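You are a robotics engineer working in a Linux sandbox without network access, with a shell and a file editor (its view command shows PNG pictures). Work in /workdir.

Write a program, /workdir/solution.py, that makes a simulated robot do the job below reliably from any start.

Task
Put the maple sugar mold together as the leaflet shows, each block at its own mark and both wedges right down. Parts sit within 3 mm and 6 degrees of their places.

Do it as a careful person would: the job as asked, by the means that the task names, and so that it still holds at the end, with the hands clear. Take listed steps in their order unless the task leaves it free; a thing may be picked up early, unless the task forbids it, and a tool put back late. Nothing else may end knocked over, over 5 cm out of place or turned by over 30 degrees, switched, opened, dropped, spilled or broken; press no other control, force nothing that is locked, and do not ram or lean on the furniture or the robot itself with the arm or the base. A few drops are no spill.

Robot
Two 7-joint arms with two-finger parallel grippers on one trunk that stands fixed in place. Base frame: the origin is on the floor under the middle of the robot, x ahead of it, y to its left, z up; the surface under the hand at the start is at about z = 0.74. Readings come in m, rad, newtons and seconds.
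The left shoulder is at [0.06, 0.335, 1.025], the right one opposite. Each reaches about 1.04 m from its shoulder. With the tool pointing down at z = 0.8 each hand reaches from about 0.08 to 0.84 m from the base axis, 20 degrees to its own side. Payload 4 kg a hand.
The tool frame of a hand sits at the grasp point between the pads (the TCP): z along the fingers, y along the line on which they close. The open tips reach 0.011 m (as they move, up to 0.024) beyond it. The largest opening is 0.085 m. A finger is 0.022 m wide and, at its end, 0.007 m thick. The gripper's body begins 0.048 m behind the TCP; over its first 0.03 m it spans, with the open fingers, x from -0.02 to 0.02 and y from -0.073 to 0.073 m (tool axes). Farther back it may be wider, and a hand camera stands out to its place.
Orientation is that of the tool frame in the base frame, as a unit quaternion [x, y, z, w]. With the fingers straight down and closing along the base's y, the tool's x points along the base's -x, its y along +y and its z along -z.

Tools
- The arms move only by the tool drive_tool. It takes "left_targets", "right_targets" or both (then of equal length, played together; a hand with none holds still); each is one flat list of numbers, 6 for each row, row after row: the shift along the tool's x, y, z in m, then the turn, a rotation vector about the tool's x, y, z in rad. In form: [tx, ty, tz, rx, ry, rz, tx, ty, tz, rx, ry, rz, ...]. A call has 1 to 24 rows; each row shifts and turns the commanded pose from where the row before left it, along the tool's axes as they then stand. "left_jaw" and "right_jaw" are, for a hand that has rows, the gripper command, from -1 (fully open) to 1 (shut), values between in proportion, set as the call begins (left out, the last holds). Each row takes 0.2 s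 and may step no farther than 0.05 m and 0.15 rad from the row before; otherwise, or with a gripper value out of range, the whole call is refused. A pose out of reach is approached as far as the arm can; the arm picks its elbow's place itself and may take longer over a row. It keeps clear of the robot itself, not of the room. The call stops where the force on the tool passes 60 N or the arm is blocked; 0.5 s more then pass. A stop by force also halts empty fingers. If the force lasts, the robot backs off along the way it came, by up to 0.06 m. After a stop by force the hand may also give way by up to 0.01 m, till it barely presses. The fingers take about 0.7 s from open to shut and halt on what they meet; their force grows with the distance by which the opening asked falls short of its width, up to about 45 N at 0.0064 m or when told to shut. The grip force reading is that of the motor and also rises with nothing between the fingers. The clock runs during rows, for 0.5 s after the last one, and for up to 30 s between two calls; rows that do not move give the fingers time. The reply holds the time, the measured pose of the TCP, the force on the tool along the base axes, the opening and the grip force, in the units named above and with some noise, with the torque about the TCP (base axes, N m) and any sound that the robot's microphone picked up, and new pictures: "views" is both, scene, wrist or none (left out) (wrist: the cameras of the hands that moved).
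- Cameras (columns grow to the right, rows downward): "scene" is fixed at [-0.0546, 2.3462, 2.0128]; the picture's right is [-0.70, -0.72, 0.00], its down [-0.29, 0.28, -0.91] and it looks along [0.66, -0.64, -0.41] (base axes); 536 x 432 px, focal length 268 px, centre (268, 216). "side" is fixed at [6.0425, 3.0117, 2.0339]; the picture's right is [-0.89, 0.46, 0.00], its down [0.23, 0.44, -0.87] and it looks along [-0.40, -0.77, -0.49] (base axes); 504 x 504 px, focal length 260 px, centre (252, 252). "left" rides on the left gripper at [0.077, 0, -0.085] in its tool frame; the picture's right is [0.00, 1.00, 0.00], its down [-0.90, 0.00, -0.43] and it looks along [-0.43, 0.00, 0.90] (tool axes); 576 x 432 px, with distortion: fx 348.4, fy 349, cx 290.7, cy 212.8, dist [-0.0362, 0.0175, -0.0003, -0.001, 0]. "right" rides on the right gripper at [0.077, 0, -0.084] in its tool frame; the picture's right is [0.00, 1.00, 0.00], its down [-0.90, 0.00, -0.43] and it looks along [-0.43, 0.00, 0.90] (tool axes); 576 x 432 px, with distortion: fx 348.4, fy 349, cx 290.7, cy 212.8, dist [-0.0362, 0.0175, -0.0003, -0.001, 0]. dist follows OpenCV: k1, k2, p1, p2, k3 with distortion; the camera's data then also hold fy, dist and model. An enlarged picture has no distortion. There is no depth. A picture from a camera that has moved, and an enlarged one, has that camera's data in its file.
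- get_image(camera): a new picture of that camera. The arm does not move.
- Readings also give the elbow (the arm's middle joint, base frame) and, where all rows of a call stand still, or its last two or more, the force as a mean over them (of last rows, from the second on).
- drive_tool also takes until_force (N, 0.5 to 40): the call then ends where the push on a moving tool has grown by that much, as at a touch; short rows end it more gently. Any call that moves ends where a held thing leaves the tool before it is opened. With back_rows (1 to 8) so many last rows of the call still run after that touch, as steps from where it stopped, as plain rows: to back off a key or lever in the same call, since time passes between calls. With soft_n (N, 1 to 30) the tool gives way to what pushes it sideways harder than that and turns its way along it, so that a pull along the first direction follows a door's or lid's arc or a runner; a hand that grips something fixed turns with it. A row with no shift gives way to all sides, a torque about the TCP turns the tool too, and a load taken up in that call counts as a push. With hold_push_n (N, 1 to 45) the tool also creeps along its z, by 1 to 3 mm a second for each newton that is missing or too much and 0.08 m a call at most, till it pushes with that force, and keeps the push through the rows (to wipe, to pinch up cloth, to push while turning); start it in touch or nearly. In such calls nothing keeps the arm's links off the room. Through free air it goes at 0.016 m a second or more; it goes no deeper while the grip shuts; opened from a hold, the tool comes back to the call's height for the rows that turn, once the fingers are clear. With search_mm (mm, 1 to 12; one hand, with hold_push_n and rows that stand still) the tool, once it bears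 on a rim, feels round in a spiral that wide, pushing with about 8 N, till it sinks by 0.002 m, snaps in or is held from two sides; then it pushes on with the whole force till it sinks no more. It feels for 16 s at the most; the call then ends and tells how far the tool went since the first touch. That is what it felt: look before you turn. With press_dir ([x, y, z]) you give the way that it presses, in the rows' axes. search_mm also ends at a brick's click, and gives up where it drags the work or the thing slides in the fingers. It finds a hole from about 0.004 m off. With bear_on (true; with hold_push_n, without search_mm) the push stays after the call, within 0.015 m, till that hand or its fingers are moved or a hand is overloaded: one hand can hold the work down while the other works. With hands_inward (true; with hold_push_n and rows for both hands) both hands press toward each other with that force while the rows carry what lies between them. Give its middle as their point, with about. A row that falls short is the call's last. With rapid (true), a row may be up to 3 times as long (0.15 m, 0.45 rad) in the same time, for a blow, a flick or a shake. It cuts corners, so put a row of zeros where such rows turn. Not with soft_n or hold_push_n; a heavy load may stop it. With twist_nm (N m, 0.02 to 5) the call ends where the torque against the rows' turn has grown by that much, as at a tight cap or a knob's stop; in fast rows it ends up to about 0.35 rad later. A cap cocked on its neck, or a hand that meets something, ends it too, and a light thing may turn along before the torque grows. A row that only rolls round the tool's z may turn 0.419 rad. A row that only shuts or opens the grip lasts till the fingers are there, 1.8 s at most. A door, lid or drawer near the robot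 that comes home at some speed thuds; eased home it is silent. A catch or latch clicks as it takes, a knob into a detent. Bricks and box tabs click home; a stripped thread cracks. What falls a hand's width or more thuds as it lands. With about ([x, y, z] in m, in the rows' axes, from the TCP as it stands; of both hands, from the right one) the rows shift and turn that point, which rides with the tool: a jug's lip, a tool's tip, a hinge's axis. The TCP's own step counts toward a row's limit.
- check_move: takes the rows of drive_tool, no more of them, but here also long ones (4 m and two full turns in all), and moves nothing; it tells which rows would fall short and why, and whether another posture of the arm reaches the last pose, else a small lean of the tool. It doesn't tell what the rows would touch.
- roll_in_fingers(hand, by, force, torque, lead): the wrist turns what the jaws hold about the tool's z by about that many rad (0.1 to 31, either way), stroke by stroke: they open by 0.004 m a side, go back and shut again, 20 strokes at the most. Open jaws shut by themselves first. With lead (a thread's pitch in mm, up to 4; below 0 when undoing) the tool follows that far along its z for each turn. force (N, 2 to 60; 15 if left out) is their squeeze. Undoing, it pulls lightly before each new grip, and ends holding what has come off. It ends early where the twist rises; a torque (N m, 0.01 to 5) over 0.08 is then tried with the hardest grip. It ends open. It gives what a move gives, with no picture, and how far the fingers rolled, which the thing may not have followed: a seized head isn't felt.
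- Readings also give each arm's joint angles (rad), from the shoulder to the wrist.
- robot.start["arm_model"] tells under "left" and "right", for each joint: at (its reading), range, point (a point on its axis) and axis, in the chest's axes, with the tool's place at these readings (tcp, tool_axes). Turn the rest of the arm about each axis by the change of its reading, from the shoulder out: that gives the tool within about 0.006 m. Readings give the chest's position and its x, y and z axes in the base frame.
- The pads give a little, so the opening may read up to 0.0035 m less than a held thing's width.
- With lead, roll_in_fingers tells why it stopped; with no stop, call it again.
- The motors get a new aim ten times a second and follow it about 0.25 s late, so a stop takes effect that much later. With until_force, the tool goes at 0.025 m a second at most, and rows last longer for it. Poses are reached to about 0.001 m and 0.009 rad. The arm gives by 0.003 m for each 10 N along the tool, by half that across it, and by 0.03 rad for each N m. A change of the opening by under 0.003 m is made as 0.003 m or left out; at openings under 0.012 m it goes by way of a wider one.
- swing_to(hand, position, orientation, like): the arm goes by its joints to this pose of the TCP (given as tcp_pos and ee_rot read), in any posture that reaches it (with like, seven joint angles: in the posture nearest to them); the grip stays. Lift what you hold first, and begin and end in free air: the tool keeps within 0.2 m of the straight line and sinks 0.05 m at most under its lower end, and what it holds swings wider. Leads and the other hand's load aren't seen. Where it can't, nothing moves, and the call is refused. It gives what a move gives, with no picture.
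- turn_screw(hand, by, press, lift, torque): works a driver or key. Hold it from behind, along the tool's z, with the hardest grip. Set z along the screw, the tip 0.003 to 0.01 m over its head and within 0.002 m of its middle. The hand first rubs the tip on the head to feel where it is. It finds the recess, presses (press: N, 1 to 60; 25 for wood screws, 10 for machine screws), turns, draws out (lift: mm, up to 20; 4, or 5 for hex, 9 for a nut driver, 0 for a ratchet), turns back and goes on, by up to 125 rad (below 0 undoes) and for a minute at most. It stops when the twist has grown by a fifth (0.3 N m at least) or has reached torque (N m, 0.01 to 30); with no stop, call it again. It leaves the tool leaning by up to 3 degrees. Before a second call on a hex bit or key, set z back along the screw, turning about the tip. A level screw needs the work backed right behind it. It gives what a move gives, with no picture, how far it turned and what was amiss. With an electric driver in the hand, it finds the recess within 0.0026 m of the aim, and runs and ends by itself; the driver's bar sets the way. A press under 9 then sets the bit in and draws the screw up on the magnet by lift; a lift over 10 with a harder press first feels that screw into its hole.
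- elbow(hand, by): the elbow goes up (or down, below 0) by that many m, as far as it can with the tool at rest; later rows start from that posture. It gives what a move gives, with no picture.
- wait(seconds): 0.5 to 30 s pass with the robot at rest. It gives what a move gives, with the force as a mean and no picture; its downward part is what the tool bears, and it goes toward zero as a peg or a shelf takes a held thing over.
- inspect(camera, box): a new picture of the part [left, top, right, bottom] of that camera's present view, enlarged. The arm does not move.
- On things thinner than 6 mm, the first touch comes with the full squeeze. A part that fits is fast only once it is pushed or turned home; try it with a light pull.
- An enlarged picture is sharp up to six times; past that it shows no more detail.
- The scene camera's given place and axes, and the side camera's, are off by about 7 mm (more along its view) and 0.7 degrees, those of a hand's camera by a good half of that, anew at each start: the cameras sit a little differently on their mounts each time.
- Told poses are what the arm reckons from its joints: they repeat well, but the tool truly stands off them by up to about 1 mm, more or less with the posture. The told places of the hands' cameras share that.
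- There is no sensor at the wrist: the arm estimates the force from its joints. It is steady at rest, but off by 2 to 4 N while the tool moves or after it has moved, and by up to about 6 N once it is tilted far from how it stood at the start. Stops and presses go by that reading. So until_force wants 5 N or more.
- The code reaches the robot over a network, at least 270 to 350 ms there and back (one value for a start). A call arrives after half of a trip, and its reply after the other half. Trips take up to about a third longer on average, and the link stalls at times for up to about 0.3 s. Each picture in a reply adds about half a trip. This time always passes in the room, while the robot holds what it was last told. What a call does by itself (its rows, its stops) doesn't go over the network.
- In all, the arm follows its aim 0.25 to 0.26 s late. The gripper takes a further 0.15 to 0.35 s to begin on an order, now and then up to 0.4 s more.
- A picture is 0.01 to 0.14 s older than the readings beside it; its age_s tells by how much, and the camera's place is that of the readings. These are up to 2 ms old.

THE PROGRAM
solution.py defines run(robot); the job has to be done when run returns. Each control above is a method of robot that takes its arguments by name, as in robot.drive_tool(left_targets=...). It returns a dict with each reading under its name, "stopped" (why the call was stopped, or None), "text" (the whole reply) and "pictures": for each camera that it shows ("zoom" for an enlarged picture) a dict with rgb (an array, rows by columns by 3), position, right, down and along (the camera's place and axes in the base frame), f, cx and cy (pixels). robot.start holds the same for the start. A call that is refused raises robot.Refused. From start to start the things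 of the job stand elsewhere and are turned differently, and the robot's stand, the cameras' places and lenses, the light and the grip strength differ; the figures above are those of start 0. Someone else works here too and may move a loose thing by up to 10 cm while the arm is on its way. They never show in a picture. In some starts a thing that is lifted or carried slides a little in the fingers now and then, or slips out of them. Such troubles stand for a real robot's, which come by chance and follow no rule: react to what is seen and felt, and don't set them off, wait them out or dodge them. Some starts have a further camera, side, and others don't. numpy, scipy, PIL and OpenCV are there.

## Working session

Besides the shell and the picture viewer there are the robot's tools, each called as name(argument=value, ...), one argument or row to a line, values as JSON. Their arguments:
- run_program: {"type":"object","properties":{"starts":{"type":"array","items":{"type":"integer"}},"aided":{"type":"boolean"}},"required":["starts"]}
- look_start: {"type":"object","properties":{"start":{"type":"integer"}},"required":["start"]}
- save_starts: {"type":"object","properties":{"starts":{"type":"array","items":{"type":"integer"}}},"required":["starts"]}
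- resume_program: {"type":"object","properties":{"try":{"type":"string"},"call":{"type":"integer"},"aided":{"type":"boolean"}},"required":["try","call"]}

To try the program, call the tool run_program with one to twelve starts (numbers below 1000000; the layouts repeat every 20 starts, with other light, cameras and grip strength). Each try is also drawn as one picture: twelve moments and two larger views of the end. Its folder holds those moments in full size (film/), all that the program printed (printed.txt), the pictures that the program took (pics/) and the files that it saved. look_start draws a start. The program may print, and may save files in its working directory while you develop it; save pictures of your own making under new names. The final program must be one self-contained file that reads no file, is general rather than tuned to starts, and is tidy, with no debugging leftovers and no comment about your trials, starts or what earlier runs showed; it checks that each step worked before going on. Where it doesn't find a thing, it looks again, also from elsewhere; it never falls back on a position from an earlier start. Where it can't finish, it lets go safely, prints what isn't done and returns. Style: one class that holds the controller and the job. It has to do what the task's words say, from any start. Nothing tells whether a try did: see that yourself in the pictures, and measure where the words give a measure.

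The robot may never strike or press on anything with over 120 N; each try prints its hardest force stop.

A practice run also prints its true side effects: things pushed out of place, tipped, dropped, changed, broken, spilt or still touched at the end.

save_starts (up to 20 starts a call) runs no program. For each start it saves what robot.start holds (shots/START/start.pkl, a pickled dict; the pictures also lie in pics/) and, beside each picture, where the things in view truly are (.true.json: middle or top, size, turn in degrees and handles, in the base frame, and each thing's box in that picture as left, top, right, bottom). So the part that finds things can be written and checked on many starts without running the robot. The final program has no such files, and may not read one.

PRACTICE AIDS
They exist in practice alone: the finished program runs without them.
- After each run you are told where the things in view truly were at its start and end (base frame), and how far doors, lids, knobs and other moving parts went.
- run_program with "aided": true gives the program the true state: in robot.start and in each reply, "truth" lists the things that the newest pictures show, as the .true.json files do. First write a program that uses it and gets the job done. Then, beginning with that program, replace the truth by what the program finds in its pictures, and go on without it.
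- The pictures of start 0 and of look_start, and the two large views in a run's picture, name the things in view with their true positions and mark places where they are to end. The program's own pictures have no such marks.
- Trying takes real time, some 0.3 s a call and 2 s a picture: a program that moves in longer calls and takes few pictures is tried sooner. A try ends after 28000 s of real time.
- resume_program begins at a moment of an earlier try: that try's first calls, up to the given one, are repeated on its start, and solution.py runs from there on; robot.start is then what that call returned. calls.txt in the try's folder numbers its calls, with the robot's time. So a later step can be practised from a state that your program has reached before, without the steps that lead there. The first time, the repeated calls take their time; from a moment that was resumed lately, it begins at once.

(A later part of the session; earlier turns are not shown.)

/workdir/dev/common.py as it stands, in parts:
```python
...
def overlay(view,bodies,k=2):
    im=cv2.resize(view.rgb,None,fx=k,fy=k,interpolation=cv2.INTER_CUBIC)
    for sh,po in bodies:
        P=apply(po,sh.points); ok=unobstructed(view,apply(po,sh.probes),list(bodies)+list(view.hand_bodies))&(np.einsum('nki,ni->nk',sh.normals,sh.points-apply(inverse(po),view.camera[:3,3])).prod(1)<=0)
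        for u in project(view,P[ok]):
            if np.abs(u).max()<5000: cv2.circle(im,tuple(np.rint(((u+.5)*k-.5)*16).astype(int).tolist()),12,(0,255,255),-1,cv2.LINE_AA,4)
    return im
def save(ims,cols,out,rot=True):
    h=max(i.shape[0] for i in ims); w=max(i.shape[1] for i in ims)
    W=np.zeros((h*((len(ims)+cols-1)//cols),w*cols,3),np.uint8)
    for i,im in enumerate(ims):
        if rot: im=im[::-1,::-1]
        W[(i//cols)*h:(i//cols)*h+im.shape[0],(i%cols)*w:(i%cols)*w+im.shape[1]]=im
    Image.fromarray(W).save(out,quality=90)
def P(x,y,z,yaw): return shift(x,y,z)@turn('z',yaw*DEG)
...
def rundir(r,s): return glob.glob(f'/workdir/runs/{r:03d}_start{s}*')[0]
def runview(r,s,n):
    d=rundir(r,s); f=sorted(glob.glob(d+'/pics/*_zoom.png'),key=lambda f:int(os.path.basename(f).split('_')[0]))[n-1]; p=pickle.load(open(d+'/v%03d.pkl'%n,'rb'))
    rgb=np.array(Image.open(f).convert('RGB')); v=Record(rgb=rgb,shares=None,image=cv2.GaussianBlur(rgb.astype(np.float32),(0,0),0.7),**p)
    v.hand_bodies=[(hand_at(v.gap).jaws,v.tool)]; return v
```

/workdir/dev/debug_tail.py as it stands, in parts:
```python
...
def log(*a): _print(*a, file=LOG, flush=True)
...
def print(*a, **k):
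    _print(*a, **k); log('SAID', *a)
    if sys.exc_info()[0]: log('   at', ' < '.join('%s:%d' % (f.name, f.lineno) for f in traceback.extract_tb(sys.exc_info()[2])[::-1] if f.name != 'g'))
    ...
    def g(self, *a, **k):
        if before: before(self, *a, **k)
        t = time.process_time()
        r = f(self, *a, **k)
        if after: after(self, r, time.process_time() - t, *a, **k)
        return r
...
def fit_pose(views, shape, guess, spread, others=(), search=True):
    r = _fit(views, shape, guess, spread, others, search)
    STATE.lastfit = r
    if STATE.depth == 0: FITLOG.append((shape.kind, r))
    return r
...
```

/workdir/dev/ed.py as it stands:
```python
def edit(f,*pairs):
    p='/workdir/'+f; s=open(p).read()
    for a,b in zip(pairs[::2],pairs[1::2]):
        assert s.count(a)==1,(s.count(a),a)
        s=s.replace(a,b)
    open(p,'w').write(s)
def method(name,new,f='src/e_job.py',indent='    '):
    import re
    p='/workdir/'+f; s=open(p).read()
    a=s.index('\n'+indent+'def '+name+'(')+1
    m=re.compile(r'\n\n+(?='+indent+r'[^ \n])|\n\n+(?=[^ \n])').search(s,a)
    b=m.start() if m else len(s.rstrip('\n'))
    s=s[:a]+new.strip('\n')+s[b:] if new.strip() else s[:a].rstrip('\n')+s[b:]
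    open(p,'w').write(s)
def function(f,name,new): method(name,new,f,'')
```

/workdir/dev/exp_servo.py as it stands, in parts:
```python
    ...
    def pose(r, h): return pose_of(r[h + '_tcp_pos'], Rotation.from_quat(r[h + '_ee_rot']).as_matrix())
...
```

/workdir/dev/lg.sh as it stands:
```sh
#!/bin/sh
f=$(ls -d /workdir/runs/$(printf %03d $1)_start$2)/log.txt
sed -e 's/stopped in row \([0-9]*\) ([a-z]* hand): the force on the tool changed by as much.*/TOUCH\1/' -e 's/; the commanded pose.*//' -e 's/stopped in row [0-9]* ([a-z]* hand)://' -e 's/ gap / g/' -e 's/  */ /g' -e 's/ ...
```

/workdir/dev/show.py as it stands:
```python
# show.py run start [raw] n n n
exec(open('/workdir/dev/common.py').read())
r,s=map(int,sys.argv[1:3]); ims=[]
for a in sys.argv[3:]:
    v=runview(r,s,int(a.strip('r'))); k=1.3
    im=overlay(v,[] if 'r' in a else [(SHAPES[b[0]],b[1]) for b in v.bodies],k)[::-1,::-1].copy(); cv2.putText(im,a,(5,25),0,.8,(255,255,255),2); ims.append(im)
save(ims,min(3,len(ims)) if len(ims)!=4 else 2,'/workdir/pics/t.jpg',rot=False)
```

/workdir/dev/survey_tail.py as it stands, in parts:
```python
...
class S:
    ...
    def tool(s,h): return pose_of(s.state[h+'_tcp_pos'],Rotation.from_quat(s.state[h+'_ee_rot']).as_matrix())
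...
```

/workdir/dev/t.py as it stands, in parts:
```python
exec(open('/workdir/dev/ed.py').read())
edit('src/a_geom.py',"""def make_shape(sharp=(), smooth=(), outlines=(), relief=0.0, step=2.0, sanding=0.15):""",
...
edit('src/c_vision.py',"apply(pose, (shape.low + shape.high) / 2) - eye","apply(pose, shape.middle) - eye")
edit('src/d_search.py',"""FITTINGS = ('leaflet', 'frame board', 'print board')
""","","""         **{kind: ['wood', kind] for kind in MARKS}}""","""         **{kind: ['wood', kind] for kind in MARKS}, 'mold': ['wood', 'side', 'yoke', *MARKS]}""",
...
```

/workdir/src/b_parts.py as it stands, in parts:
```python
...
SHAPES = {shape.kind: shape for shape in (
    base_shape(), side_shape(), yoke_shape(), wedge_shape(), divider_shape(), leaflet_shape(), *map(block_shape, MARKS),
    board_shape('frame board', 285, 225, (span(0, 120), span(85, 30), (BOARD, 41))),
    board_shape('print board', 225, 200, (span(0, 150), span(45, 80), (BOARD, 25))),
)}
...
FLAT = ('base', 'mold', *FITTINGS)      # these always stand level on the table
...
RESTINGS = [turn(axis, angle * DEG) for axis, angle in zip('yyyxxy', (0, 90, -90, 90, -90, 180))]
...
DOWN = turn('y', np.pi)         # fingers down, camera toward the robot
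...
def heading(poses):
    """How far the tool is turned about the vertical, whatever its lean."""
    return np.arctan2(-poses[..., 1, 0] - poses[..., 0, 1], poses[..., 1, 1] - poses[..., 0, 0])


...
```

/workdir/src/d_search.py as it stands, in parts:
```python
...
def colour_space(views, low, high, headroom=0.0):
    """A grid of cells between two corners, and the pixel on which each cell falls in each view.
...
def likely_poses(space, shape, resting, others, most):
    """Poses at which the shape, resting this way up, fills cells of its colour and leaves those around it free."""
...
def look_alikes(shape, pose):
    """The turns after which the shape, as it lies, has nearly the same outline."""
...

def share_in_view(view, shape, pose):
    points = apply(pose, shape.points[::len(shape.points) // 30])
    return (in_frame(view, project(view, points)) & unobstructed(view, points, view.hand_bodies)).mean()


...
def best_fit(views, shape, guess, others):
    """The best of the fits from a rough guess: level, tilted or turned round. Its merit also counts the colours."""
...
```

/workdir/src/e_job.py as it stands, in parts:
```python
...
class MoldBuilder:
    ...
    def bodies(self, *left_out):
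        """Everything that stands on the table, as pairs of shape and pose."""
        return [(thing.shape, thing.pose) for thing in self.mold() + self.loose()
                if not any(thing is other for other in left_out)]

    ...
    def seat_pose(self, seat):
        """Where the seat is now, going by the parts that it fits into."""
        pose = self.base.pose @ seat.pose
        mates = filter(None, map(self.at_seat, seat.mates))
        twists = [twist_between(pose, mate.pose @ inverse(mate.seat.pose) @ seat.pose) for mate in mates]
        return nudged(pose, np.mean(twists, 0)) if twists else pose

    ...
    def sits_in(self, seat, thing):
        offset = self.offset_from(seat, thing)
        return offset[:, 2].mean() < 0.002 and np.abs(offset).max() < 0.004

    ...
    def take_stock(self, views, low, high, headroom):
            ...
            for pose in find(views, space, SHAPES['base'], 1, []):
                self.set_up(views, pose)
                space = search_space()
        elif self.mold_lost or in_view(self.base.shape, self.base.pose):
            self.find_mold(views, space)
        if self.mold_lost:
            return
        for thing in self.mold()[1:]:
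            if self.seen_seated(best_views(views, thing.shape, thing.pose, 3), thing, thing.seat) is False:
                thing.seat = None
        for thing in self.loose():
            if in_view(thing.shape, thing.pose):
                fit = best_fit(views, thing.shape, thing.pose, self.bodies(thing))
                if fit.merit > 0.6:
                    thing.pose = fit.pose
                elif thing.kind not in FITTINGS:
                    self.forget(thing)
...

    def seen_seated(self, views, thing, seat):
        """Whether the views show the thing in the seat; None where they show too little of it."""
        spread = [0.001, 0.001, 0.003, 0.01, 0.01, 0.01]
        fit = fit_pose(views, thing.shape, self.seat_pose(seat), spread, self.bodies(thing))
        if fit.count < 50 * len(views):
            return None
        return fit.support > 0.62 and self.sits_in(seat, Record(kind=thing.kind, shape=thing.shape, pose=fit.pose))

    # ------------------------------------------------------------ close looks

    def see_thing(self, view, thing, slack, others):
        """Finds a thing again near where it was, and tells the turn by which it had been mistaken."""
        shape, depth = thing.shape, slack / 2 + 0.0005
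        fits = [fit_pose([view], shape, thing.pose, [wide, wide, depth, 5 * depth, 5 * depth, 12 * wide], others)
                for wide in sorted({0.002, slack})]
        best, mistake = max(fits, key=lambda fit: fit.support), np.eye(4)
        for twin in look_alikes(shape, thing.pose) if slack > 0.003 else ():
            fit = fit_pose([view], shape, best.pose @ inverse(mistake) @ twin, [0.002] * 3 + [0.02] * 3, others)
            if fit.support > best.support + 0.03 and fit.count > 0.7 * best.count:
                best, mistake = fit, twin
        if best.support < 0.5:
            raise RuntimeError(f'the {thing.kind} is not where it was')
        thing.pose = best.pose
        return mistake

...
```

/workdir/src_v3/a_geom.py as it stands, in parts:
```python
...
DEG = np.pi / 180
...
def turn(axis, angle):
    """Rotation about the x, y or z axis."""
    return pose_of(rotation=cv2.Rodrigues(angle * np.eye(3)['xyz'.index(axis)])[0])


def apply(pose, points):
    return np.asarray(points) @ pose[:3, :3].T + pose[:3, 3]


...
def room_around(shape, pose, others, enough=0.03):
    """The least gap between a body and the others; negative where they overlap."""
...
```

```bash
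cd /workdir; dev/lg.sh 20 16 | grep -v '^ drive\|^ pic\|^ see\|^ offset\| None ' | grep -B14 -A12 -m1 'cannot be gripped' | cut -c1-200; echo; dev/lg.sh 20 22 | grep -v '^ offset\| None ' | awk '/SEATED tree-end yoke/{p=1} /SEATED star-end yoke/{print; exit} p' | grep -v '^ drive' | cut -c1-170
```

```text
SEATED star-end yoke
CHECKPOINT 410
CHOOSE wedge left ['star-end wedge'] cost 1.33 tip [0. -0. 46.5] dir [0. -0. -1.] w 22 [44. 32.] lean [0. 0.] of 1970 0.1s
CHECKPOINT 426
CHOOSE wedge left ['tree-end wedge'] cost 0.01 tip [0.32 0.87 47. ] dir [-0.02 -0. -1. ] w 22 [32.] lean [1.] of 4 0.0s
CHECKPOINT 449
PRESS_HOME
CHOOSE wedge left [] cost 0.72 tip [0. -0. 34.5] dir [0. -0. -1.] w 22 [44.] lean [1.] of 800 0.0s
 check ee-end wedge True 0.92 98 [-0.2 -0.4 -0.6] [-0.1 -0.2 -0.6]
SEATED tree-end wedge
CHECKPOINT 460
CHOOSE none of 0 0.0s
PASS 1.6s none
CHOOSE none of 184 0.2s
SAID Setback: the wedge cannot be gripped where it lies.
 at fetch:1502 < advance:1700 < build:1715
CHECKPOINT 462
RECOVER
STOCK 0s missing {} lost False table 0.7402
CHECKPOINT 476
CHOOSE none of 0 0.0s
PASS 1.4s none
CHOOSE none of 188 0.2s
SAID Setback: the wedge cannot be gripped where it lies.
 at fetch:1502 < advance:1700 < build:1715
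CHECKPOINT 478
RECOVER

SEATED tree-end yoke
CHECKPOINT 412
CHOOSE none of 0 0.0s
PASS 0.8s yoke left [] cost 2.24 tip [-3.5 -24. 35. ] dir [-1. 0. 0.] w 18 [26.] lean [1.] 
 -> yoke right ['star-end yoke'] cost 2.69 tip [0. 48. 34.5] dir [0. -0. -1.] w 22 [28.] lean [0.] 
 at [0.53 0.11 0.82] [array([0.06, -0.84, -0.54]), array([0.02, 0.54, -0.84])]
CHOOSE yoke left [] cost 2.24 tip [-3.5 -24. 35. ] dir [-1. 0. 0.] w 18 [26.] lean [1.] of 1 0.0s
 pic 86 left
 see yoke 0.91 298 n5 [0.37 0.46 -1.08 0.74 0.34 0.12]
 pic 87 left
 see yoke 0.90 244 n1 [0.28 -0.09 0.15 0.18 -0.04 -0.01]
 pic 88 left
 see yoke 0.86 207 n1 [0.7 0.05 0.71 0.26 0.79 -0.32]
CHECKPOINT 430
CHOOSE none of 0 0.0s
PASS 0.2s yoke left [] cost 0.00 tip [-3.93 -24.36 34.31] dir [-1. 0. 0.01] w 18 [] lean [] 
 -> yoke right ['star-end yoke'] cost 2.33 tip [0. 54. 34.5] dir [0. -0. -1.] w 22 [32.] lean [0.] 
 at [0.43 0.11 0.82] [array([0.1 , -0.82, -0.56]), array([-0.23, 0.55, -0.81])]
HAND_OVER
 CHECK left h (row 11: joint 6 at its end (1 is at the shoulder); short by 0.013 m and 0.297 rad; another posture of the arm reaches the last pose) of 17
 pic 89 left
 see yoke 0.85 205 n1 [-0.37 0.22 0.5 -0.7 0.45 -0.43]
 pic 90 right
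 see yoke 0.97 142 n3 [-0.77 1.29 -0.46 -0.08 -0.33 0.29]
 pic 91 right
 see yoke 1.00 134 n1 [0.26 -0.09 0.38 -0.02 0.01 0.1 ]
 pic 92 right
 see yoke 0.92 131 n1 [-0.13 0.36 0.22 0.1 -0.06 -0.21]
CHECKPOINT 456
CHOOSE yoke right ['star-end yoke'] cost 0.55 tip [-0.49 53.47 35.02] dir [0. -0. -1.] w 22 [32.] lean [0.] of 1 0.0s
 pic 93 right
 see yoke 0.88 131 n1 [-0.06 -0.1 -0.23 -0.36 -0.16 0.2 ]
 see base 0.79 970 n3 [-0.61 -0.31 1.31 0.03 -0.03 0.16] side 0.82 143 side 0.89 201
 pic 94 right
 see yoke 0.85 131 n1 [0.02 0.33 0.4 0.03 0.02 -0.15]
 see base 0.78 880 n3 [-0.17 0.2 -0.02 0.01 -0. 0.07] side 0.77 134 side 0.88 186
 pic 95 right
 see yoke 0.82 132 n1 [0.03 -0.1 -0.1 0.21 -0.03 0.05]
 see base 0.79 745 n3 [-0.16 0.17 -0.02 -0.01 -0.03 -0.03] side 0.82 133 side 0.89 168
 pic 96 right
 see yoke 0.82 131 n1 [-0.01 -0.09 0.03 0.5 0.07 0.15]
 see base 0.81 721 n3 [0.31 0.01 -0.14 -0. -0. -0.09] side 0.80 118 side 0.90 158
 pic 97 right
 see yoke 0.82 131 n1 [0.04 0.11 0.03 -0.2 -0.1 -0.07]
 see base 0.84 718 n3 [-0.29 0.47 0.18 -0.02 0.02 0.06] side 0.84 115 side 0.89 168
 pic 98 right
 see yoke 0.85 131 n1 [-0.05 -0.08 0.19 1. 0.17 0.09]
 see base 0.82 653 n3 [-0.01 -0.44 -0.24 -0.03 -0.03 -0.11] side 0.84 112 side 0.90 154
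 pic 99 right
 see base 0.87 1104 n3 [0.09 0.13 0.11 0.05 0.04 0.03] side 0.90 154 side 0.86 235
 check tar-end yoke True 0.89 155 [0. -0.2 -1.1] [0.1 -0.2 -0.9]
SEATED star-end yoke
```

```bash
cd /workdir && python dev/show.py 20 22 86r 89r 90r 93r 99r 99 && python - <<'EOF'
exec(open('/workdir/dev/common.py').read())
st=pickle.load(open('runs/020_start16/state460.pkl','rb'))[0]
for t in st['things']:
    if not t.seat: print(t.kind, apply(t.pose,SHAPES[t.kind].middle)*1e3, Rotation.from_matrix(t.pose[:3,:3]).as_euler('ZYX',True).round(0))
EOF
dev/lg.sh 20 16 | head -45 | grep -v '^ drive\|^ pic' | cut -c1-120
```

```text
base [519.97 -11.97 773.22] [-97.   0.   0.]
leaflet [ 850.94 -115.17  875.34] [103.   0.   0.]
print board [ 565.59 -305.23  754.35] [-90.  -0.   0.]
frame board [575.71 299.6  762.43] [-90.  -0.   0.]
wedge [669.99 339.52 770.56] [ -28.   -5. -138.]
CHECKPOINT 0
SURVEY
STOCK 47s missing {} lost False table 0.7402
 + base [519.13 -13.55 772.67] [-97. 0. 0.] 
 + leaflet [850.94 -115.17 875.34] [103. 0. 0.] 
 + print board [565.59 -305.23 754.35] [-90. -0. 0.] 
 + frame board [575.71 299.6 762.43] [-90. -0. 0.] 
 + side [537.5 299.46 773.96] [90. 0. 0.] 
 + side [485.57 299.47 774.29] [-90. 0. -0.] 
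 + divider [610.43 -305.41 783. ] [90. 0. -0.] 
 + divider [610.32 -365.39 782.73] [-90. -0. -0.] 
 + divider [610.41 -245.34 783.07] [90. 0. -0.] 
 + tree [477.58 -397.49 758.63] [5. 0. -0.] 
 + heart [469.6 -203.41 759.26] [88. -0. 0.] 
 + star [453.97 -295.71 755.54] [-153. 12. 7.] 
 + wedge [660.49 264.46 781.67] [-90. -0. 0.] 
 + wedge [669.99 339.52 770.56] [-28. -5. -138.] 
 + yoke [665.03 171.05 768.36] [173. 0. -5.] 
 + yoke [676.84 438.1 767.64] [13. 0. -6.] 
CHECKPOINT 44
CHOOSE heart left ['heart block'] cost 0.95 tip [0. 0. 4.5] dir [0. 0. -1.] w 54 [76. 64.] lean [0. 0.] of 2074 1.2s
```

View /workdir/pics/t.jpg

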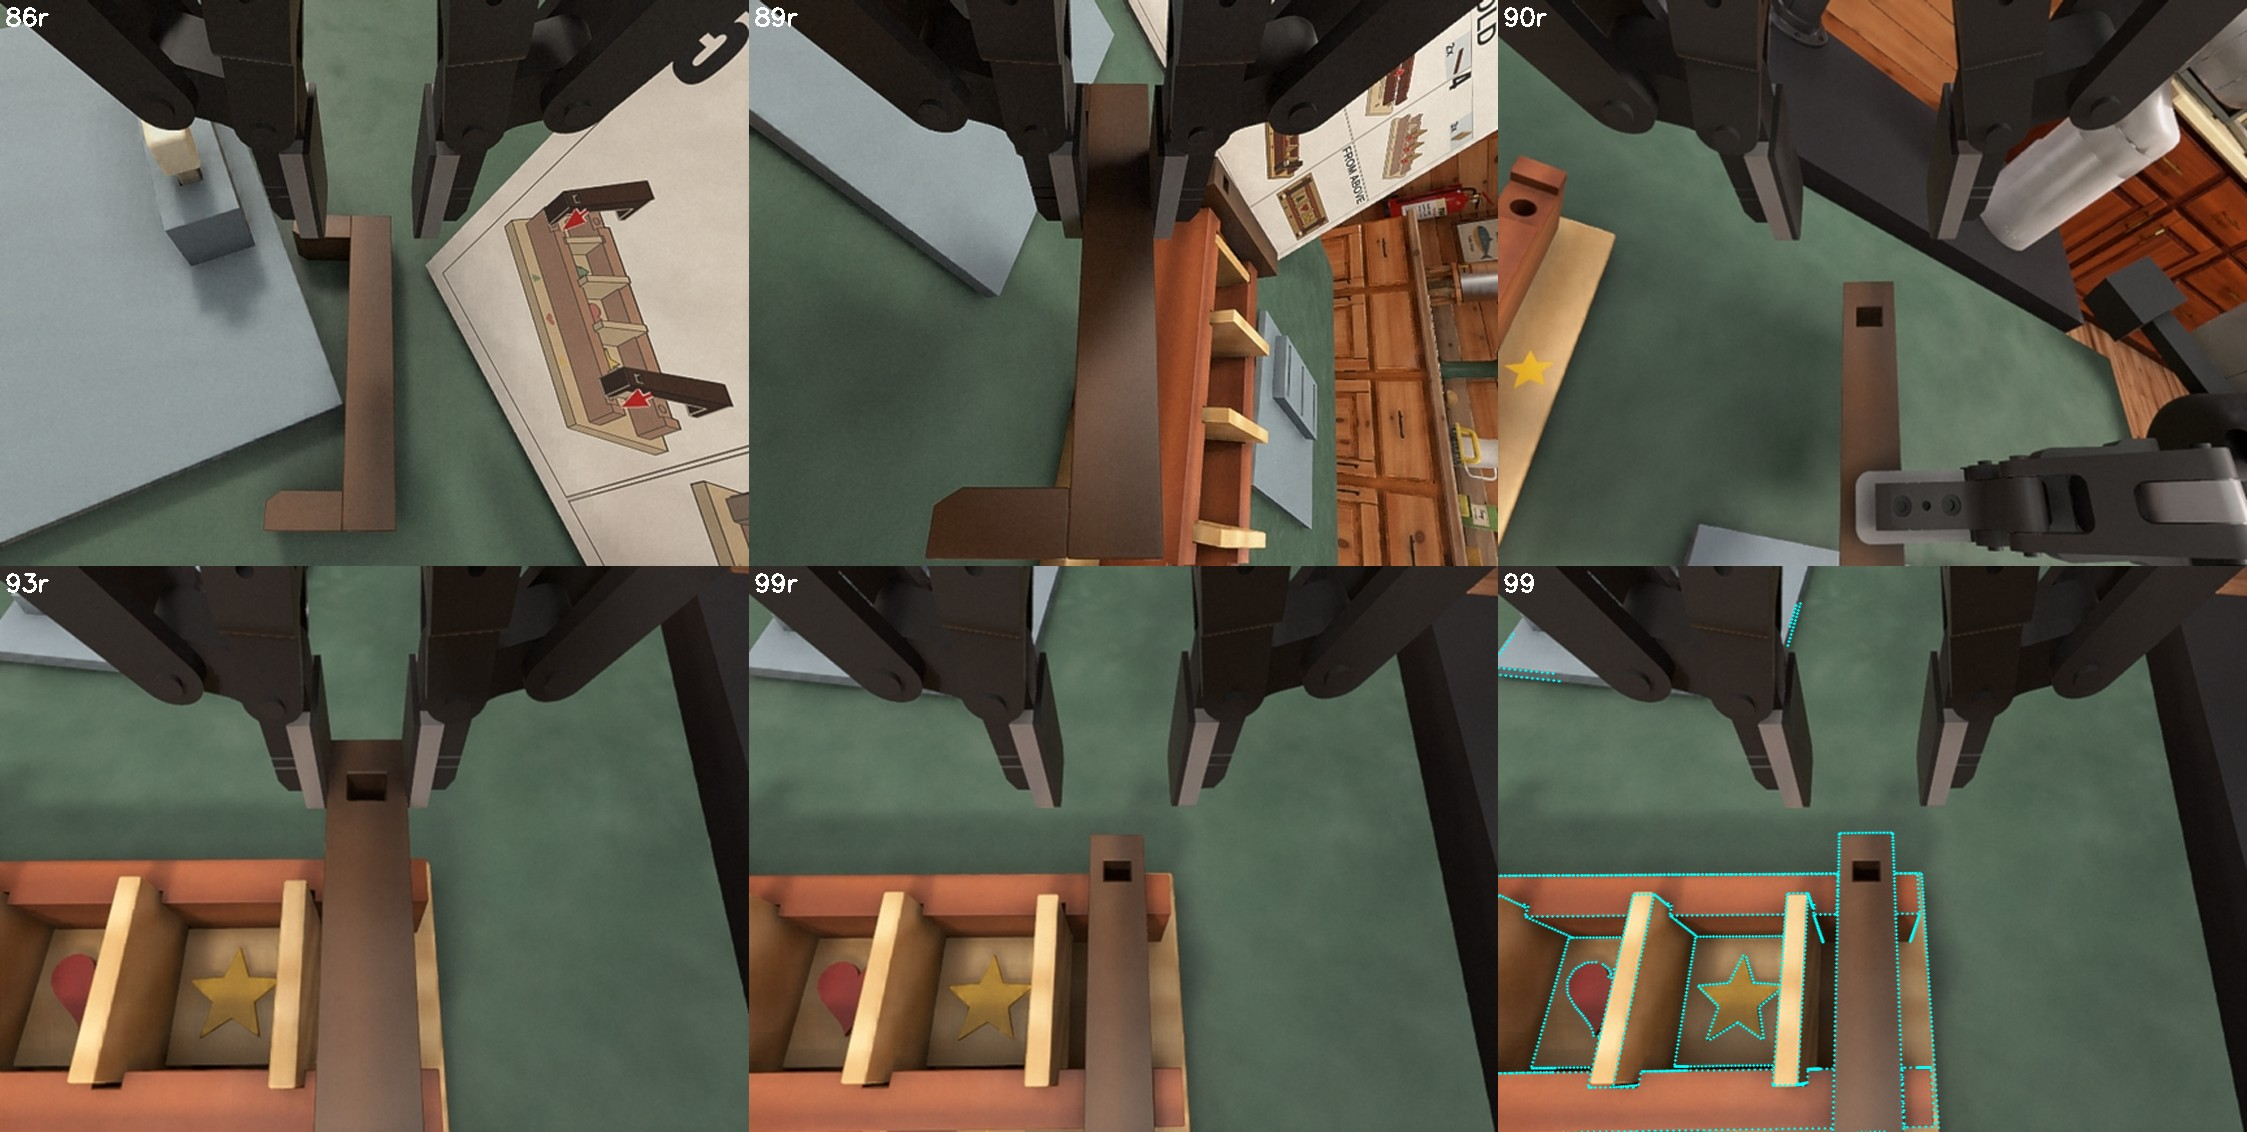

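```bash
cd /workdir && dev/lg.sh 20 17 | grep -v ' None ' | grep -B9 -A1 'out of its seat' | cut -c1-150; echo; dev/lg.sh 20 4 | grep -v ' None ' | grep -B9 -A1 'out of its seat\|mold is not' | cut -c1-150;  dev/lg.sh 20 4 | grep -A5 '^STOCK' | tail -n +7| grep 'STOCK\|^ +' | cut -c1-120; dev/lg.sh 20 22 | grep -B5 'base is not' | cut -c1-150
```

```text
 drive t463 r 24 err [-0.68 0.87 0.72 0.32 0.05 0.04] F [-0.8 2.6 0.1] g8.0 uf12 
 drive t467 r 24 err [-0.36 0.32 31.46 0.09 0.16 0.04] F [-1.8 0.2 -0.8] g8.0 uf12 TOUCH13
 pic 57 right
 see divider 0.87 161 n1 [-1.68 -1.7 -1.06 -1.54 0.84 -0.18]
 see base 0.63 1683 n4 [-0.1 -0.3 0.02 0.02 -0. 0.04] side 0.80 351 side 0.75 455
 offset [-1.05 1.4 40.33] [0.76 2.62 41.84]
 drive t474 r 1 err [0.6 0.4 -17.8 -0.35 0.45 -0.12] F [-0.8 1.4 -1.1] g8.0 SEARCH it sank and bears again, or is held from two sides
 pic 58 right
 see divider 0.91 139 n1 [1.03 -0.1 0.63 -0.12 -0.48 -0.02]
SAID Setback: the plain-edge side is out of its seat.
 at see_mold:1297 < sight:1551 < reached:1561 < insert:1581 < set_in:1590 < deliver:1512 < advance:1692 < build:1715
--
 pic 70 right
 see divider 0.74 165 n11 [-0.41 0.91 -0.22 0.86 0.24 0.08]
 see base 0.86 1799 n3 [0.27 -0.07 0.07 -0.03 -0.01 -0.01] side 0.87 419 side 0.83 397
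 offset [-0.37 -0.03 50.84] [0.8 0.1 51.12]
 drive t578 r 1 err [-0.16 -0.33 -0.52 0.05 -0.24 0.1 ] F [-2.9 -0.8 -1.7] g8.0 
 drive t584 r 24 err [-0.08 1.15 1.27 0.39 -0.24 -0.01] F [-1.7 2.7 1. ] g8.0 uf12 
 drive t589 r 24 err [0.15 0.91 13.51 0.16 -0.01 -0.13] F [-1.4 1.5 -2.1] g8.0 uf12 TOUCH21
 pic 71 right
 see divider 0.91 134 n1 [-0.44 -1.58 -0.32 -1.42 0.2 -0.29]
SAID Setback: the plain-edge side is out of its seat.
 at see_mold:1297 < sight:1551 < reached:1561 < insert:1577 < set_in:1590 < deliver:1512 < advance:1692 < build:1715

 drive t130 l 1 err [0.06 -0.12 0.5 -0.08 -0.13 0.04] F [-1.8 -1.7 2.1] g53.6 
 drive t131 l 2 err [0.15 -0.3 0.5 -0.06 -0.1 0.03] F [-1.8 -1.2 -2.2] g53.6 
 pic 16 left
 see heart 0.90 253 n1 [-0.06 0.4 0.19 0.28 0.16 0.02]
CHECKPOINT 77
CHOOSE heart left ['heart block'] cost 0.00 tip [-0.31 0.32 4.84] dir [-0.01 0. -1. ] w 54 [64.] lean [1.] of 1 0.0s
 drive t137 l 12 err [-0.17 0.07 -0.1 -0. 0.1 -0.14] F [-1.5 -1. 0.9] g53.6 q [0.2 0.8 -0.6 1.7 0.5 0.8 0.5] est 1.0 el [0.35 0.29 1.33] 
 pic 17 left
 see heart 0.90 252 n1 [-0.05 0.03 -0.03 -0.54 0.04 -0.07]
SAID Setback: the mold is not where it was.
 at see_mold:1291 < sight:1551 < insert:1566 < set_in:1590 < deliver:1512 < advance:1692 < build:1715
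--
 pic 105 left
 see wedge 0.83 142 n1 [0.09 -0.26 0.29 -0.23 0.08 0.78]
 see base 0.84 1314 n2 [-0.16 -0.21 0.06 0.01 0. -0.02] yoke 0.92 242
 offset [0.23 0.24 46.02] [0.53 0.57 46.11]
 drive t819 l 1 err [0.04 0.69 -0.53 0.03 0.08 -0.06] F [-1.6 -2.9 1. ] g22.0 
 drive t824 l 24 err [-0.05 0.97 1.07 0.15 -0.03 -0.06] F [-1.5 -1.2 3.5] g22.0 uf8 
 drive t828 l 16 err [4.27 0.31 13.87 0.08 -1.18 0.02] F [-2.4 -1.3 1.2] g22.0 uf8 TOUCH14
 pic 106 left
 see wedge 0.77 122 n11 [0.18 0.22 0.22 0.21 0.09 0.3 ]
SAID Setback: the star-end yoke is out of its seat.
 at see_mold:1297 < sight:1551 < reached:1561 < insert:1577 < set_in:1590 < deliver:1512 < advance:1692 < build:1715
STOCK 3s missing {} lost False table 0.7398
 + base [567.5 76.45 772.49] [97. 0. 0.] 
STOCK 4s missing {} lost False table 0.7398
 + divider [709.85 -144.41 782.97] [90. 0. 0.] 
STOCK 2s missing {} lost False table 0.7398
STOCK 5s missing {} lost False table 0.7398
 + wedge [739.99 234.52 747.21] [48. 1. 85.] 
STOCK 3s missing {} lost False table 0.7398
 drive t92 r 17 err [0.97 0.89 -0.35 -0.11 -0.11 -0.01] F [0.4 -0.6 -0.5] g79.2 q [0.3 1. -0. 0.9 0. 1.3 -0.4] est -0.4 el [0.39 -0.23 1.26] 
 pic 11 right
 see base 0.84 796 n3 [-0.13 -0.27 0.03 -0.47 -0.06 0.1 ] base 0.84 796 base 0.84 796 base 0.53 751
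 drive t96 r 4 err [0.89 -0.31 0.1 0.37 -0.05 -0.11] F [0. -0.4 -0.7] g79.2 
 pic 12 right
SAID Setback: the base is not where it was.
```

```bash
cd /workdir && python - <<'EOF'
exec(open('/workdir/dev/common.py').read())
ims=[]
for r,s,n,raw in ((20,17,56,0),(20,17,58,0),(20,17,71,0),(20,4,17,0),(20,4,105,0),(20,4,106,0)):
    v=runview(r,s,n); im=overlay(v,[] if raw else [(SHAPES[b[0]],b[1]) for b in v.bodies],1.15)[::-1,::-1].copy(); cv2.putText(im,'%d/%d'%(s,n),(5,25),0,.8,(255,255,255),2); ims.append(im)
save(ims,3,'pics/t.jpg',rot=False)
EOF
dev/lg.sh 20 17 | grep -v ' None ' | grep -B19 -m1 'out of its seat' | head -11| cut -c1-150; dev/lg.sh 20 4 | sed -n '/^CHOOSE base/,/^CHOOSE heart/p' | cut -c1-150
```

```text
 pic 55 right
 see divider 0.72 161 n11 [-0.65 0.51 -0.29 0.48 0.31 0.04]
 see base 0.84 1890 n3 [-0.57 -0.66 -1.31 -0.04 -0.1 0.13] side 0.84 400 side 0.81 522
 offset [-0.38 -0.25 64.19] [0.04 0.45 65. ]
 drive t454 r 2 err [-0.14 -0.75 -0.4 0.14 0.04 0.04] F [-1.5 0. -0.8] g8.0 
 pic 56 right
 see divider 0.77 165 n11 [-0.47 1.28 -0.24 1.23 0.28 0.08]
 see base 0.86 1769 n3 [0.04 0.24 -0.17 0.01 0.02 -0.03] side 0.87 366 side 0.80 461
 offset [-1.04 0.39 50.53] [0.35 0.98 51.33]
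 drive t458 r 1 err [-0.26 -0.91 0.53 -0.02 0.16 0.04] F [-0.7 0. -0.8] g8.0 
 drive t463 r 24 err [-0.68 0.87 0.72 0.32 0.05 0.04] F [-0.8 2.6 0.1] g8.0 uf12 
CHOOSE base left [] cost 2.35 tip [-87. -2.5 42.78] dir [0. -0.26 -0.97] w 8 [30. 18.] lean [15. 15.] of 800 0.6s
 drive t90 l 18 err [0.13 -0.41 -0.77 0.03 -0.05 0.01] F [-3.6 -1.9 -0.6] g30.2 q [0.5 1. -0.2 0.8 0.3 1.1 -0.6] est -0.6 el [0.38 0.17 1.25] 
 pic 11 left
 see base 0.92 582 n3 [-0.04 0.06 -0.71 -0.13 0.17 -0.03] base 0.92 582 base 0.92 582 base 0.55 540
 drive t94 l 4 err [0.38 0.43 -0.06 0.18 -0.22 -0.06] F [-3.4 -1.2 1.7] g30.2 
 pic 12 left
 see base 0.87 507 n1 [0.17 0.11 0.02 0.03 -0.2 0.01] base 0.87 507
 drive t96 l 1 err [0.12 0.17 0.02 0.14 -0.02 -0.08] F [-2.9 -0.9 1.2] g30.2 
 drive t99 l 8 err [0.04 0.28 0.09 0.14 -0.02 -0.08] F [-2.3 -0.5 0.7] g30.2 uf9 
 drive t100 l 1 err [-0.07 -0.08 0.37 0.11 -0.02 -0.06] F [-2.1 -0.8 0.8] g7.9 
 drive t106 l 24 err [-0.38 -0.04 0.54 -0.05 -0.06 -0.21] F [2.2 0.1 1.9] g7.9 q [0.7 0.7 -0. 1.7 0.4 0.6 -1.1] est -1.1 el [0.28 0.15 1.34] 
 drive t108 l 2 err [-0.54 -0.07 0.24 -0.02 -0.06 -0.17] F [0.1 -0.2 -1.6] g7.9 
 drive t110 l 1 err [-0.73 -0.36 0.2 -0.03 0.06 -0.14] F [-1.9 0.2 -0.9] g17.6 
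 drive t112 l 6 err [-0.42 -0.13 1.73 0. -0. -0. ] F [-1.2 -2.6 -0.7] g17.6 
 pic 13 left
 see base 0.91 569 n1 [3.47 0.29 -0.18 0.05 0.09 -0.15]
CHECKPOINT 62
CHOOSE heart left ['heart block'] cost 0.95 tip [0. 0. 4.5] dir [0. 0. -1.] w 54 [76. 64.] lean [0. 0.] of 2394 1.4s
```

View /workdir/pics/t.jpg

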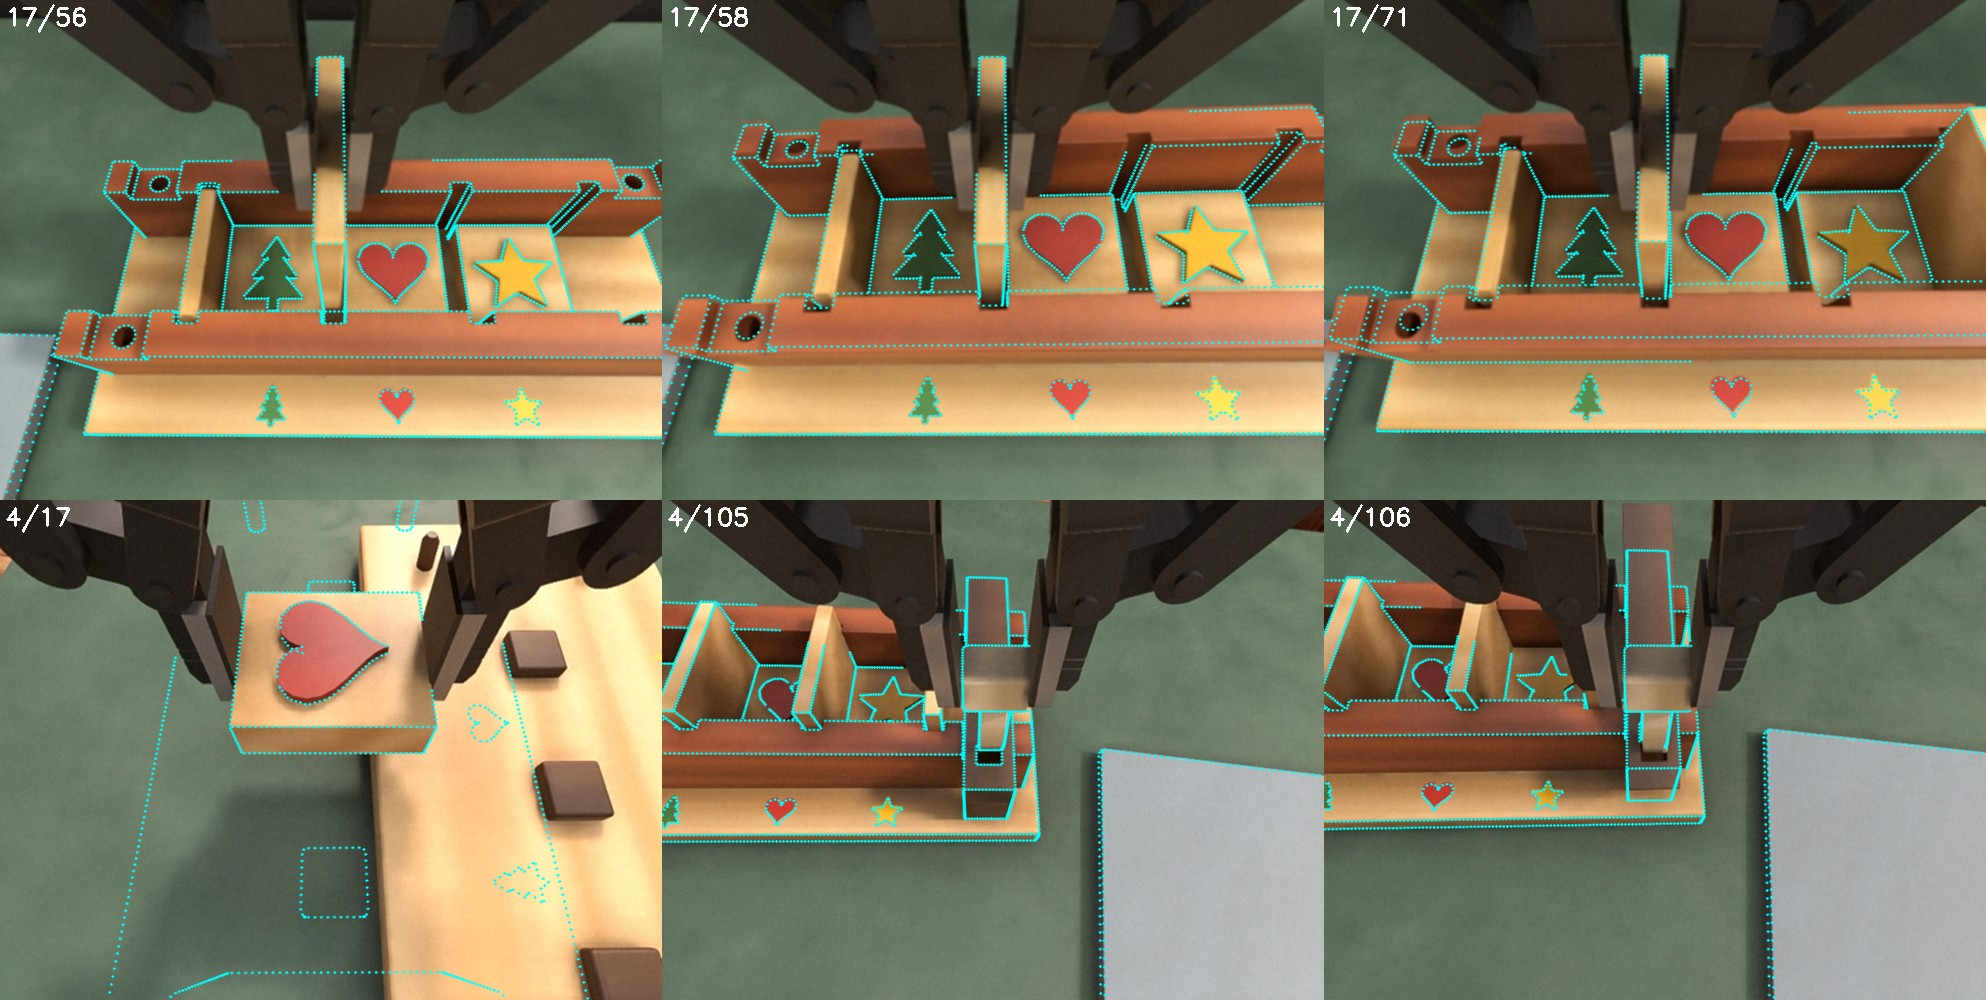

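```bash
cd /workdir && cat > /tmp/e3.py <<'EOF'
exec(open('/workdir/dev/ed.py').read())
E='src/e_job.py'; D='src/d_search.py'
edit(D,'def share_in_view(','''def turned_right(views, shape, fit, others):
    """The fit, or that of a look-alike turn which the pictures bear out clearly better, and that turn.

    Creases that find an edge count for a fit and the others against it, so a feature tells at either end.
    """
    trials = [(fit, np.eye(4))] + [(fit_pose(views, shape, fit.pose @ twin, [0.002] * 3 + [0.02] * 3, others), twin)
                                   for twin in look_alikes(shape, fit.pose)]
    return max(trials, key=lambda trial: trial[0].count * (trial[0].support - 0.5) + 6 * (trial[0] is fit))


def share_in_view(''')
function(D,'find','''
def stands_clear(shape, pose, others):
    """Whether a thing at this pose keeps out of the others. Upright wedges and dividers stand in their racks."""
    racked = shape.kind in ('wedge', 'divider') and pose[2, 2] > 0.9
    boards = [body for body in others if 'board' in body[0].kind and not racked]
    solid = [body for body in others if 'board' not in body[0].kind]
    return room_around(shape, pose, solid) > -0.0025 and room_around(shape, pose, boards) > -0.005


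def find(views, space, shape, wanted, others):
    """Poses of up to so many things of this shape: upright, else lying on a face, else leaning on something."""
    flat, found = shape.kind in FLAT, []
    leaning = [turn(axis, angle * DEG) @ resting for resting in RESTINGS for axis in 'xy' for angle in (-24, 24)]
    rounds = [(RESTINGS[:1], 6 + 3 * wanted), (RESTINGS[1:], 4), (leaning, 2)]
    for restings, most in rounds[:1] if flat else rounds:
        known = others + [(shape, fit.pose) for fit in found if fit.merit > 0.75]
        guesses = [pose for resting in restings for pose in likely_poses(space, shape, resting, known, most)]
        fits, found = found + [best_fit(views, shape, guess, known) for guess in guesses], []
        for fit in sorted(fits, key=lambda fit: -fit.merit - 0.05 * np.abs(fit.pose[2, :3]).max() ** 8):
            if fit.merit > (0.5 if flat else 0.6) and len(found) < wanted:
                if stands_clear(shape, fit.pose, others + [(shape, other.pose) for other in found]):
                    found.append(fit)
        if len(found) == wanted and min(fit.merit for fit in found) > 0.75:
            break
    return [fit.pose for fit in found]
''')
edit(E,'''        for twin in look_alikes(shape, thing.pose) if slack > 0.003 else ():
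            fit = fit_pose([view], shape, best.pose @ inverse(mistake) @ twin, [0.002] * 3 + [0.02] * 3, others)
            if fit.support > best.support + 0.03 and fit.count > 0.7 * best.count:
                best, mistake = fit, twin
''','''        if slack > 0.003:
            best, mistake = turned_right([view], shape, best, others)
''')
method('seen_seated','''
    def seen_seated(self, views, thing, seat):
        """Whether the views show the thing in the seat, the right way round; None where they show too little of it."""
        others = self.bodies(thing)
        fit = fit_pose(views, thing.shape, self.seat_pose(seat), [0.001, 0.001, 0.003, 0.01, 0.01, 0.01], others)
        if fit.count < 50 * len(views):
            return None
        fit, _ = turned_right(views, thing.shape, fit, others)
        return fit.support > 0.62 and self.sits_in(seat, Record(kind=thing.kind, shape=thing.shape, pose=fit.pose))
''')
EOF
python /tmp/e3.py && cat > dev/twin1.py <<'EOF'
exec(open('/workdir/dev/common.py').read())
import re
res={}
for r,ss in ((18,(0,2,3,7,11,12)),(20,(1,4,5,6,10,16,17,22))):
  for s in ss:
    L=open(rundir(r,s)+'/log.txt').read().split('\n'); n=0; todo=[]
    for i,l in enumerate(L):
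        if l.startswith('  pic'): n=int(l.split()[1])
        m=re.match(r'    see (\w+) \S+ \d+ n(\d)',l)
        if m and m[1] in('yoke','side') and 'drive' in L[i+1] and L[i-1].startswith('  pic') and int(m[2]) in(3,5): todo.append((n,m[1],'hover'))
        if l.startswith('SEATED') and ('yoke' in l or 'side' in l) and 'see base' in L[i-2]: todo.append((n,l.split()[-1],l[7:]))
    for n,kind,what in todo:
        v=runview(r,s,n); c=[b for b in v.bodies if b[0]==kind and (what=='hover' or b[2]==what)]
        b=min(c,key=lambda b:np.linalg.norm(b[1][:3,3]-v.tool[:3,3])); sh=SHAPES[kind]; o=[(SHAPES[x[0]],x[1]) for x in v.bodies if x is not b]
        f=fit_pose([v],sh,b[1],[.001]*3+[.01]*3,o); g=fit_pose([v],sh,f.pose@look_alikes(sh,f.pose)[0],[.002]*3+[.02]*3,o)
        d=f.count*(f.support-.5)-g.count*(g.support-.5)
        res.setdefault((kind,what=='hover'),[]).append((round(d),r,s,n))
for k,v in res.items(): v.sort(); print(k,v[:6],[x[0] for x in v[6:]])
st=pickle.load(open('runs/020_start16/state460.pkl','rb'))[0]
V=[runview(20,16,n) for n in range(1,11)]
for v in V: v.camera=v.tool@st['mount'][v.hand]
B=[(SHAPES[b[0]],b[1]) for b in V[-1].bodies if b[0] not in('wedge','yoke')]
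sp=colour_space(V,(.55,.1,.742),(.8,.55,.83),.02)
for p in likely_poses(sp,SHAPES['wedge'],np.eye(4),B,8):
    f=best_fit(V,SHAPES['wedge'],p,B); print(p[:3,3]*1e3,heading(p@DOWN).round(2),f.pose[:3,3]*1e3,'%.2f %.2f'%(f.merit,f.support),f.count)
for p in find(V,sp,SHAPES['wedge'],2,B): print(p[:3,3]*1e3,p[2,:3])
f=best_fit(V,SHAPES['wedge'],P(.6605,.3345,.752,-90),B); print(f.merit,f.support,f.count)
f=best_fit(V,SHAPES['wedge'],[t for t in st['things'] if t.kind=='wedge' and not t.seat][0].pose,B); print(f.merit,f.support,f.count)
EOF
python dev/twin1.py
```

```text
('side', True) [(48, 18, 11, 41), (49, 20, 4, 40), (50, 20, 22, 41), (53, 20, 6, 38), (54, 18, 7, 36), (54, 20, 10, 37)] [58, 58, 59, 59, 61, 66, 71, 72, 76, 76, 79, 79, 79, 81, 82, 82, 83, 83, 85, 85, 86, 88, 93]
('side', False) [(32, 18, 7, 51), (33, 20, 16, 41), (36, 18, 2, 58), (37, 20, 22, 48), (40, 20, 10, 44), (41, 18, 12, 43)] [42, 43, 44, 45, 46, 48, 48, 50, 51, 51, 51, 52, 52, 57, 62, 63, 65, 67, 72, 75, 83, 91]
('yoke', True) [(-11, 20, 22, 90), (-7, 20, 22, 86), (-1, 18, 2, 98), (0, 18, 2, 109), (13, 20, 4, 91), (14, 18, 7, 81)] [16, 16, 18, 20, 20, 21, 21, 21, 22, 22, 23, 23, 24, 24, 25, 25, 26, 26, 26, 26, 26, 27, 27, 27]
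('yoke', False) [(-11, 20, 22, 99), (14, 18, 12, 88), (14, 20, 4, 100), (15, 20, 5, 92), (16, 18, 7, 90), (16, 20, 10, 89)] [16, 17, 20, 20, 21, 22, 23, 23, 24, 24, 24, 24, 24, 24, 25, 25, 25, 25, 25, 26, 26]
[658.31 265.79 759.66] 0.27 [662.72 263.91 753.95] 0.53 0.54 369
[659.38 264.48 759.5 ] 0.67 [655.62 265.05 753.99] 0.51 0.53 370
[659.76 268.59 758.99] -2.34 [658.85 264.65 752.14] 0.63 0.64 369
[661.84 268.56 752.72] -1.81 [660.27 264.46 752.75] 0.87 0.89 371
[662.15 267.49 750.01] 1.71 [660.58 264.42 752.74] 0.87 0.89 344
[658.62 336.44 748.85] -1.73 [660.13 334.53 752.79] 0.81 0.86 298
[655.08 329.77 760.8 ] -0.53 [660.18 334.77 751.88] 0.57 0.60 285
[659.11 335.59 751.38] 1.75 [660.05 334.64 752.92] 0.80 0.86 299
[660.27 264.46 752.75] [-0. -0.  1.]
[660.13 334.53 752.79] [-0. -0.  1.]
0.8145722046234398 0.8654100611017023 299
0.6977641954013714 0.7427318194027723 157
```

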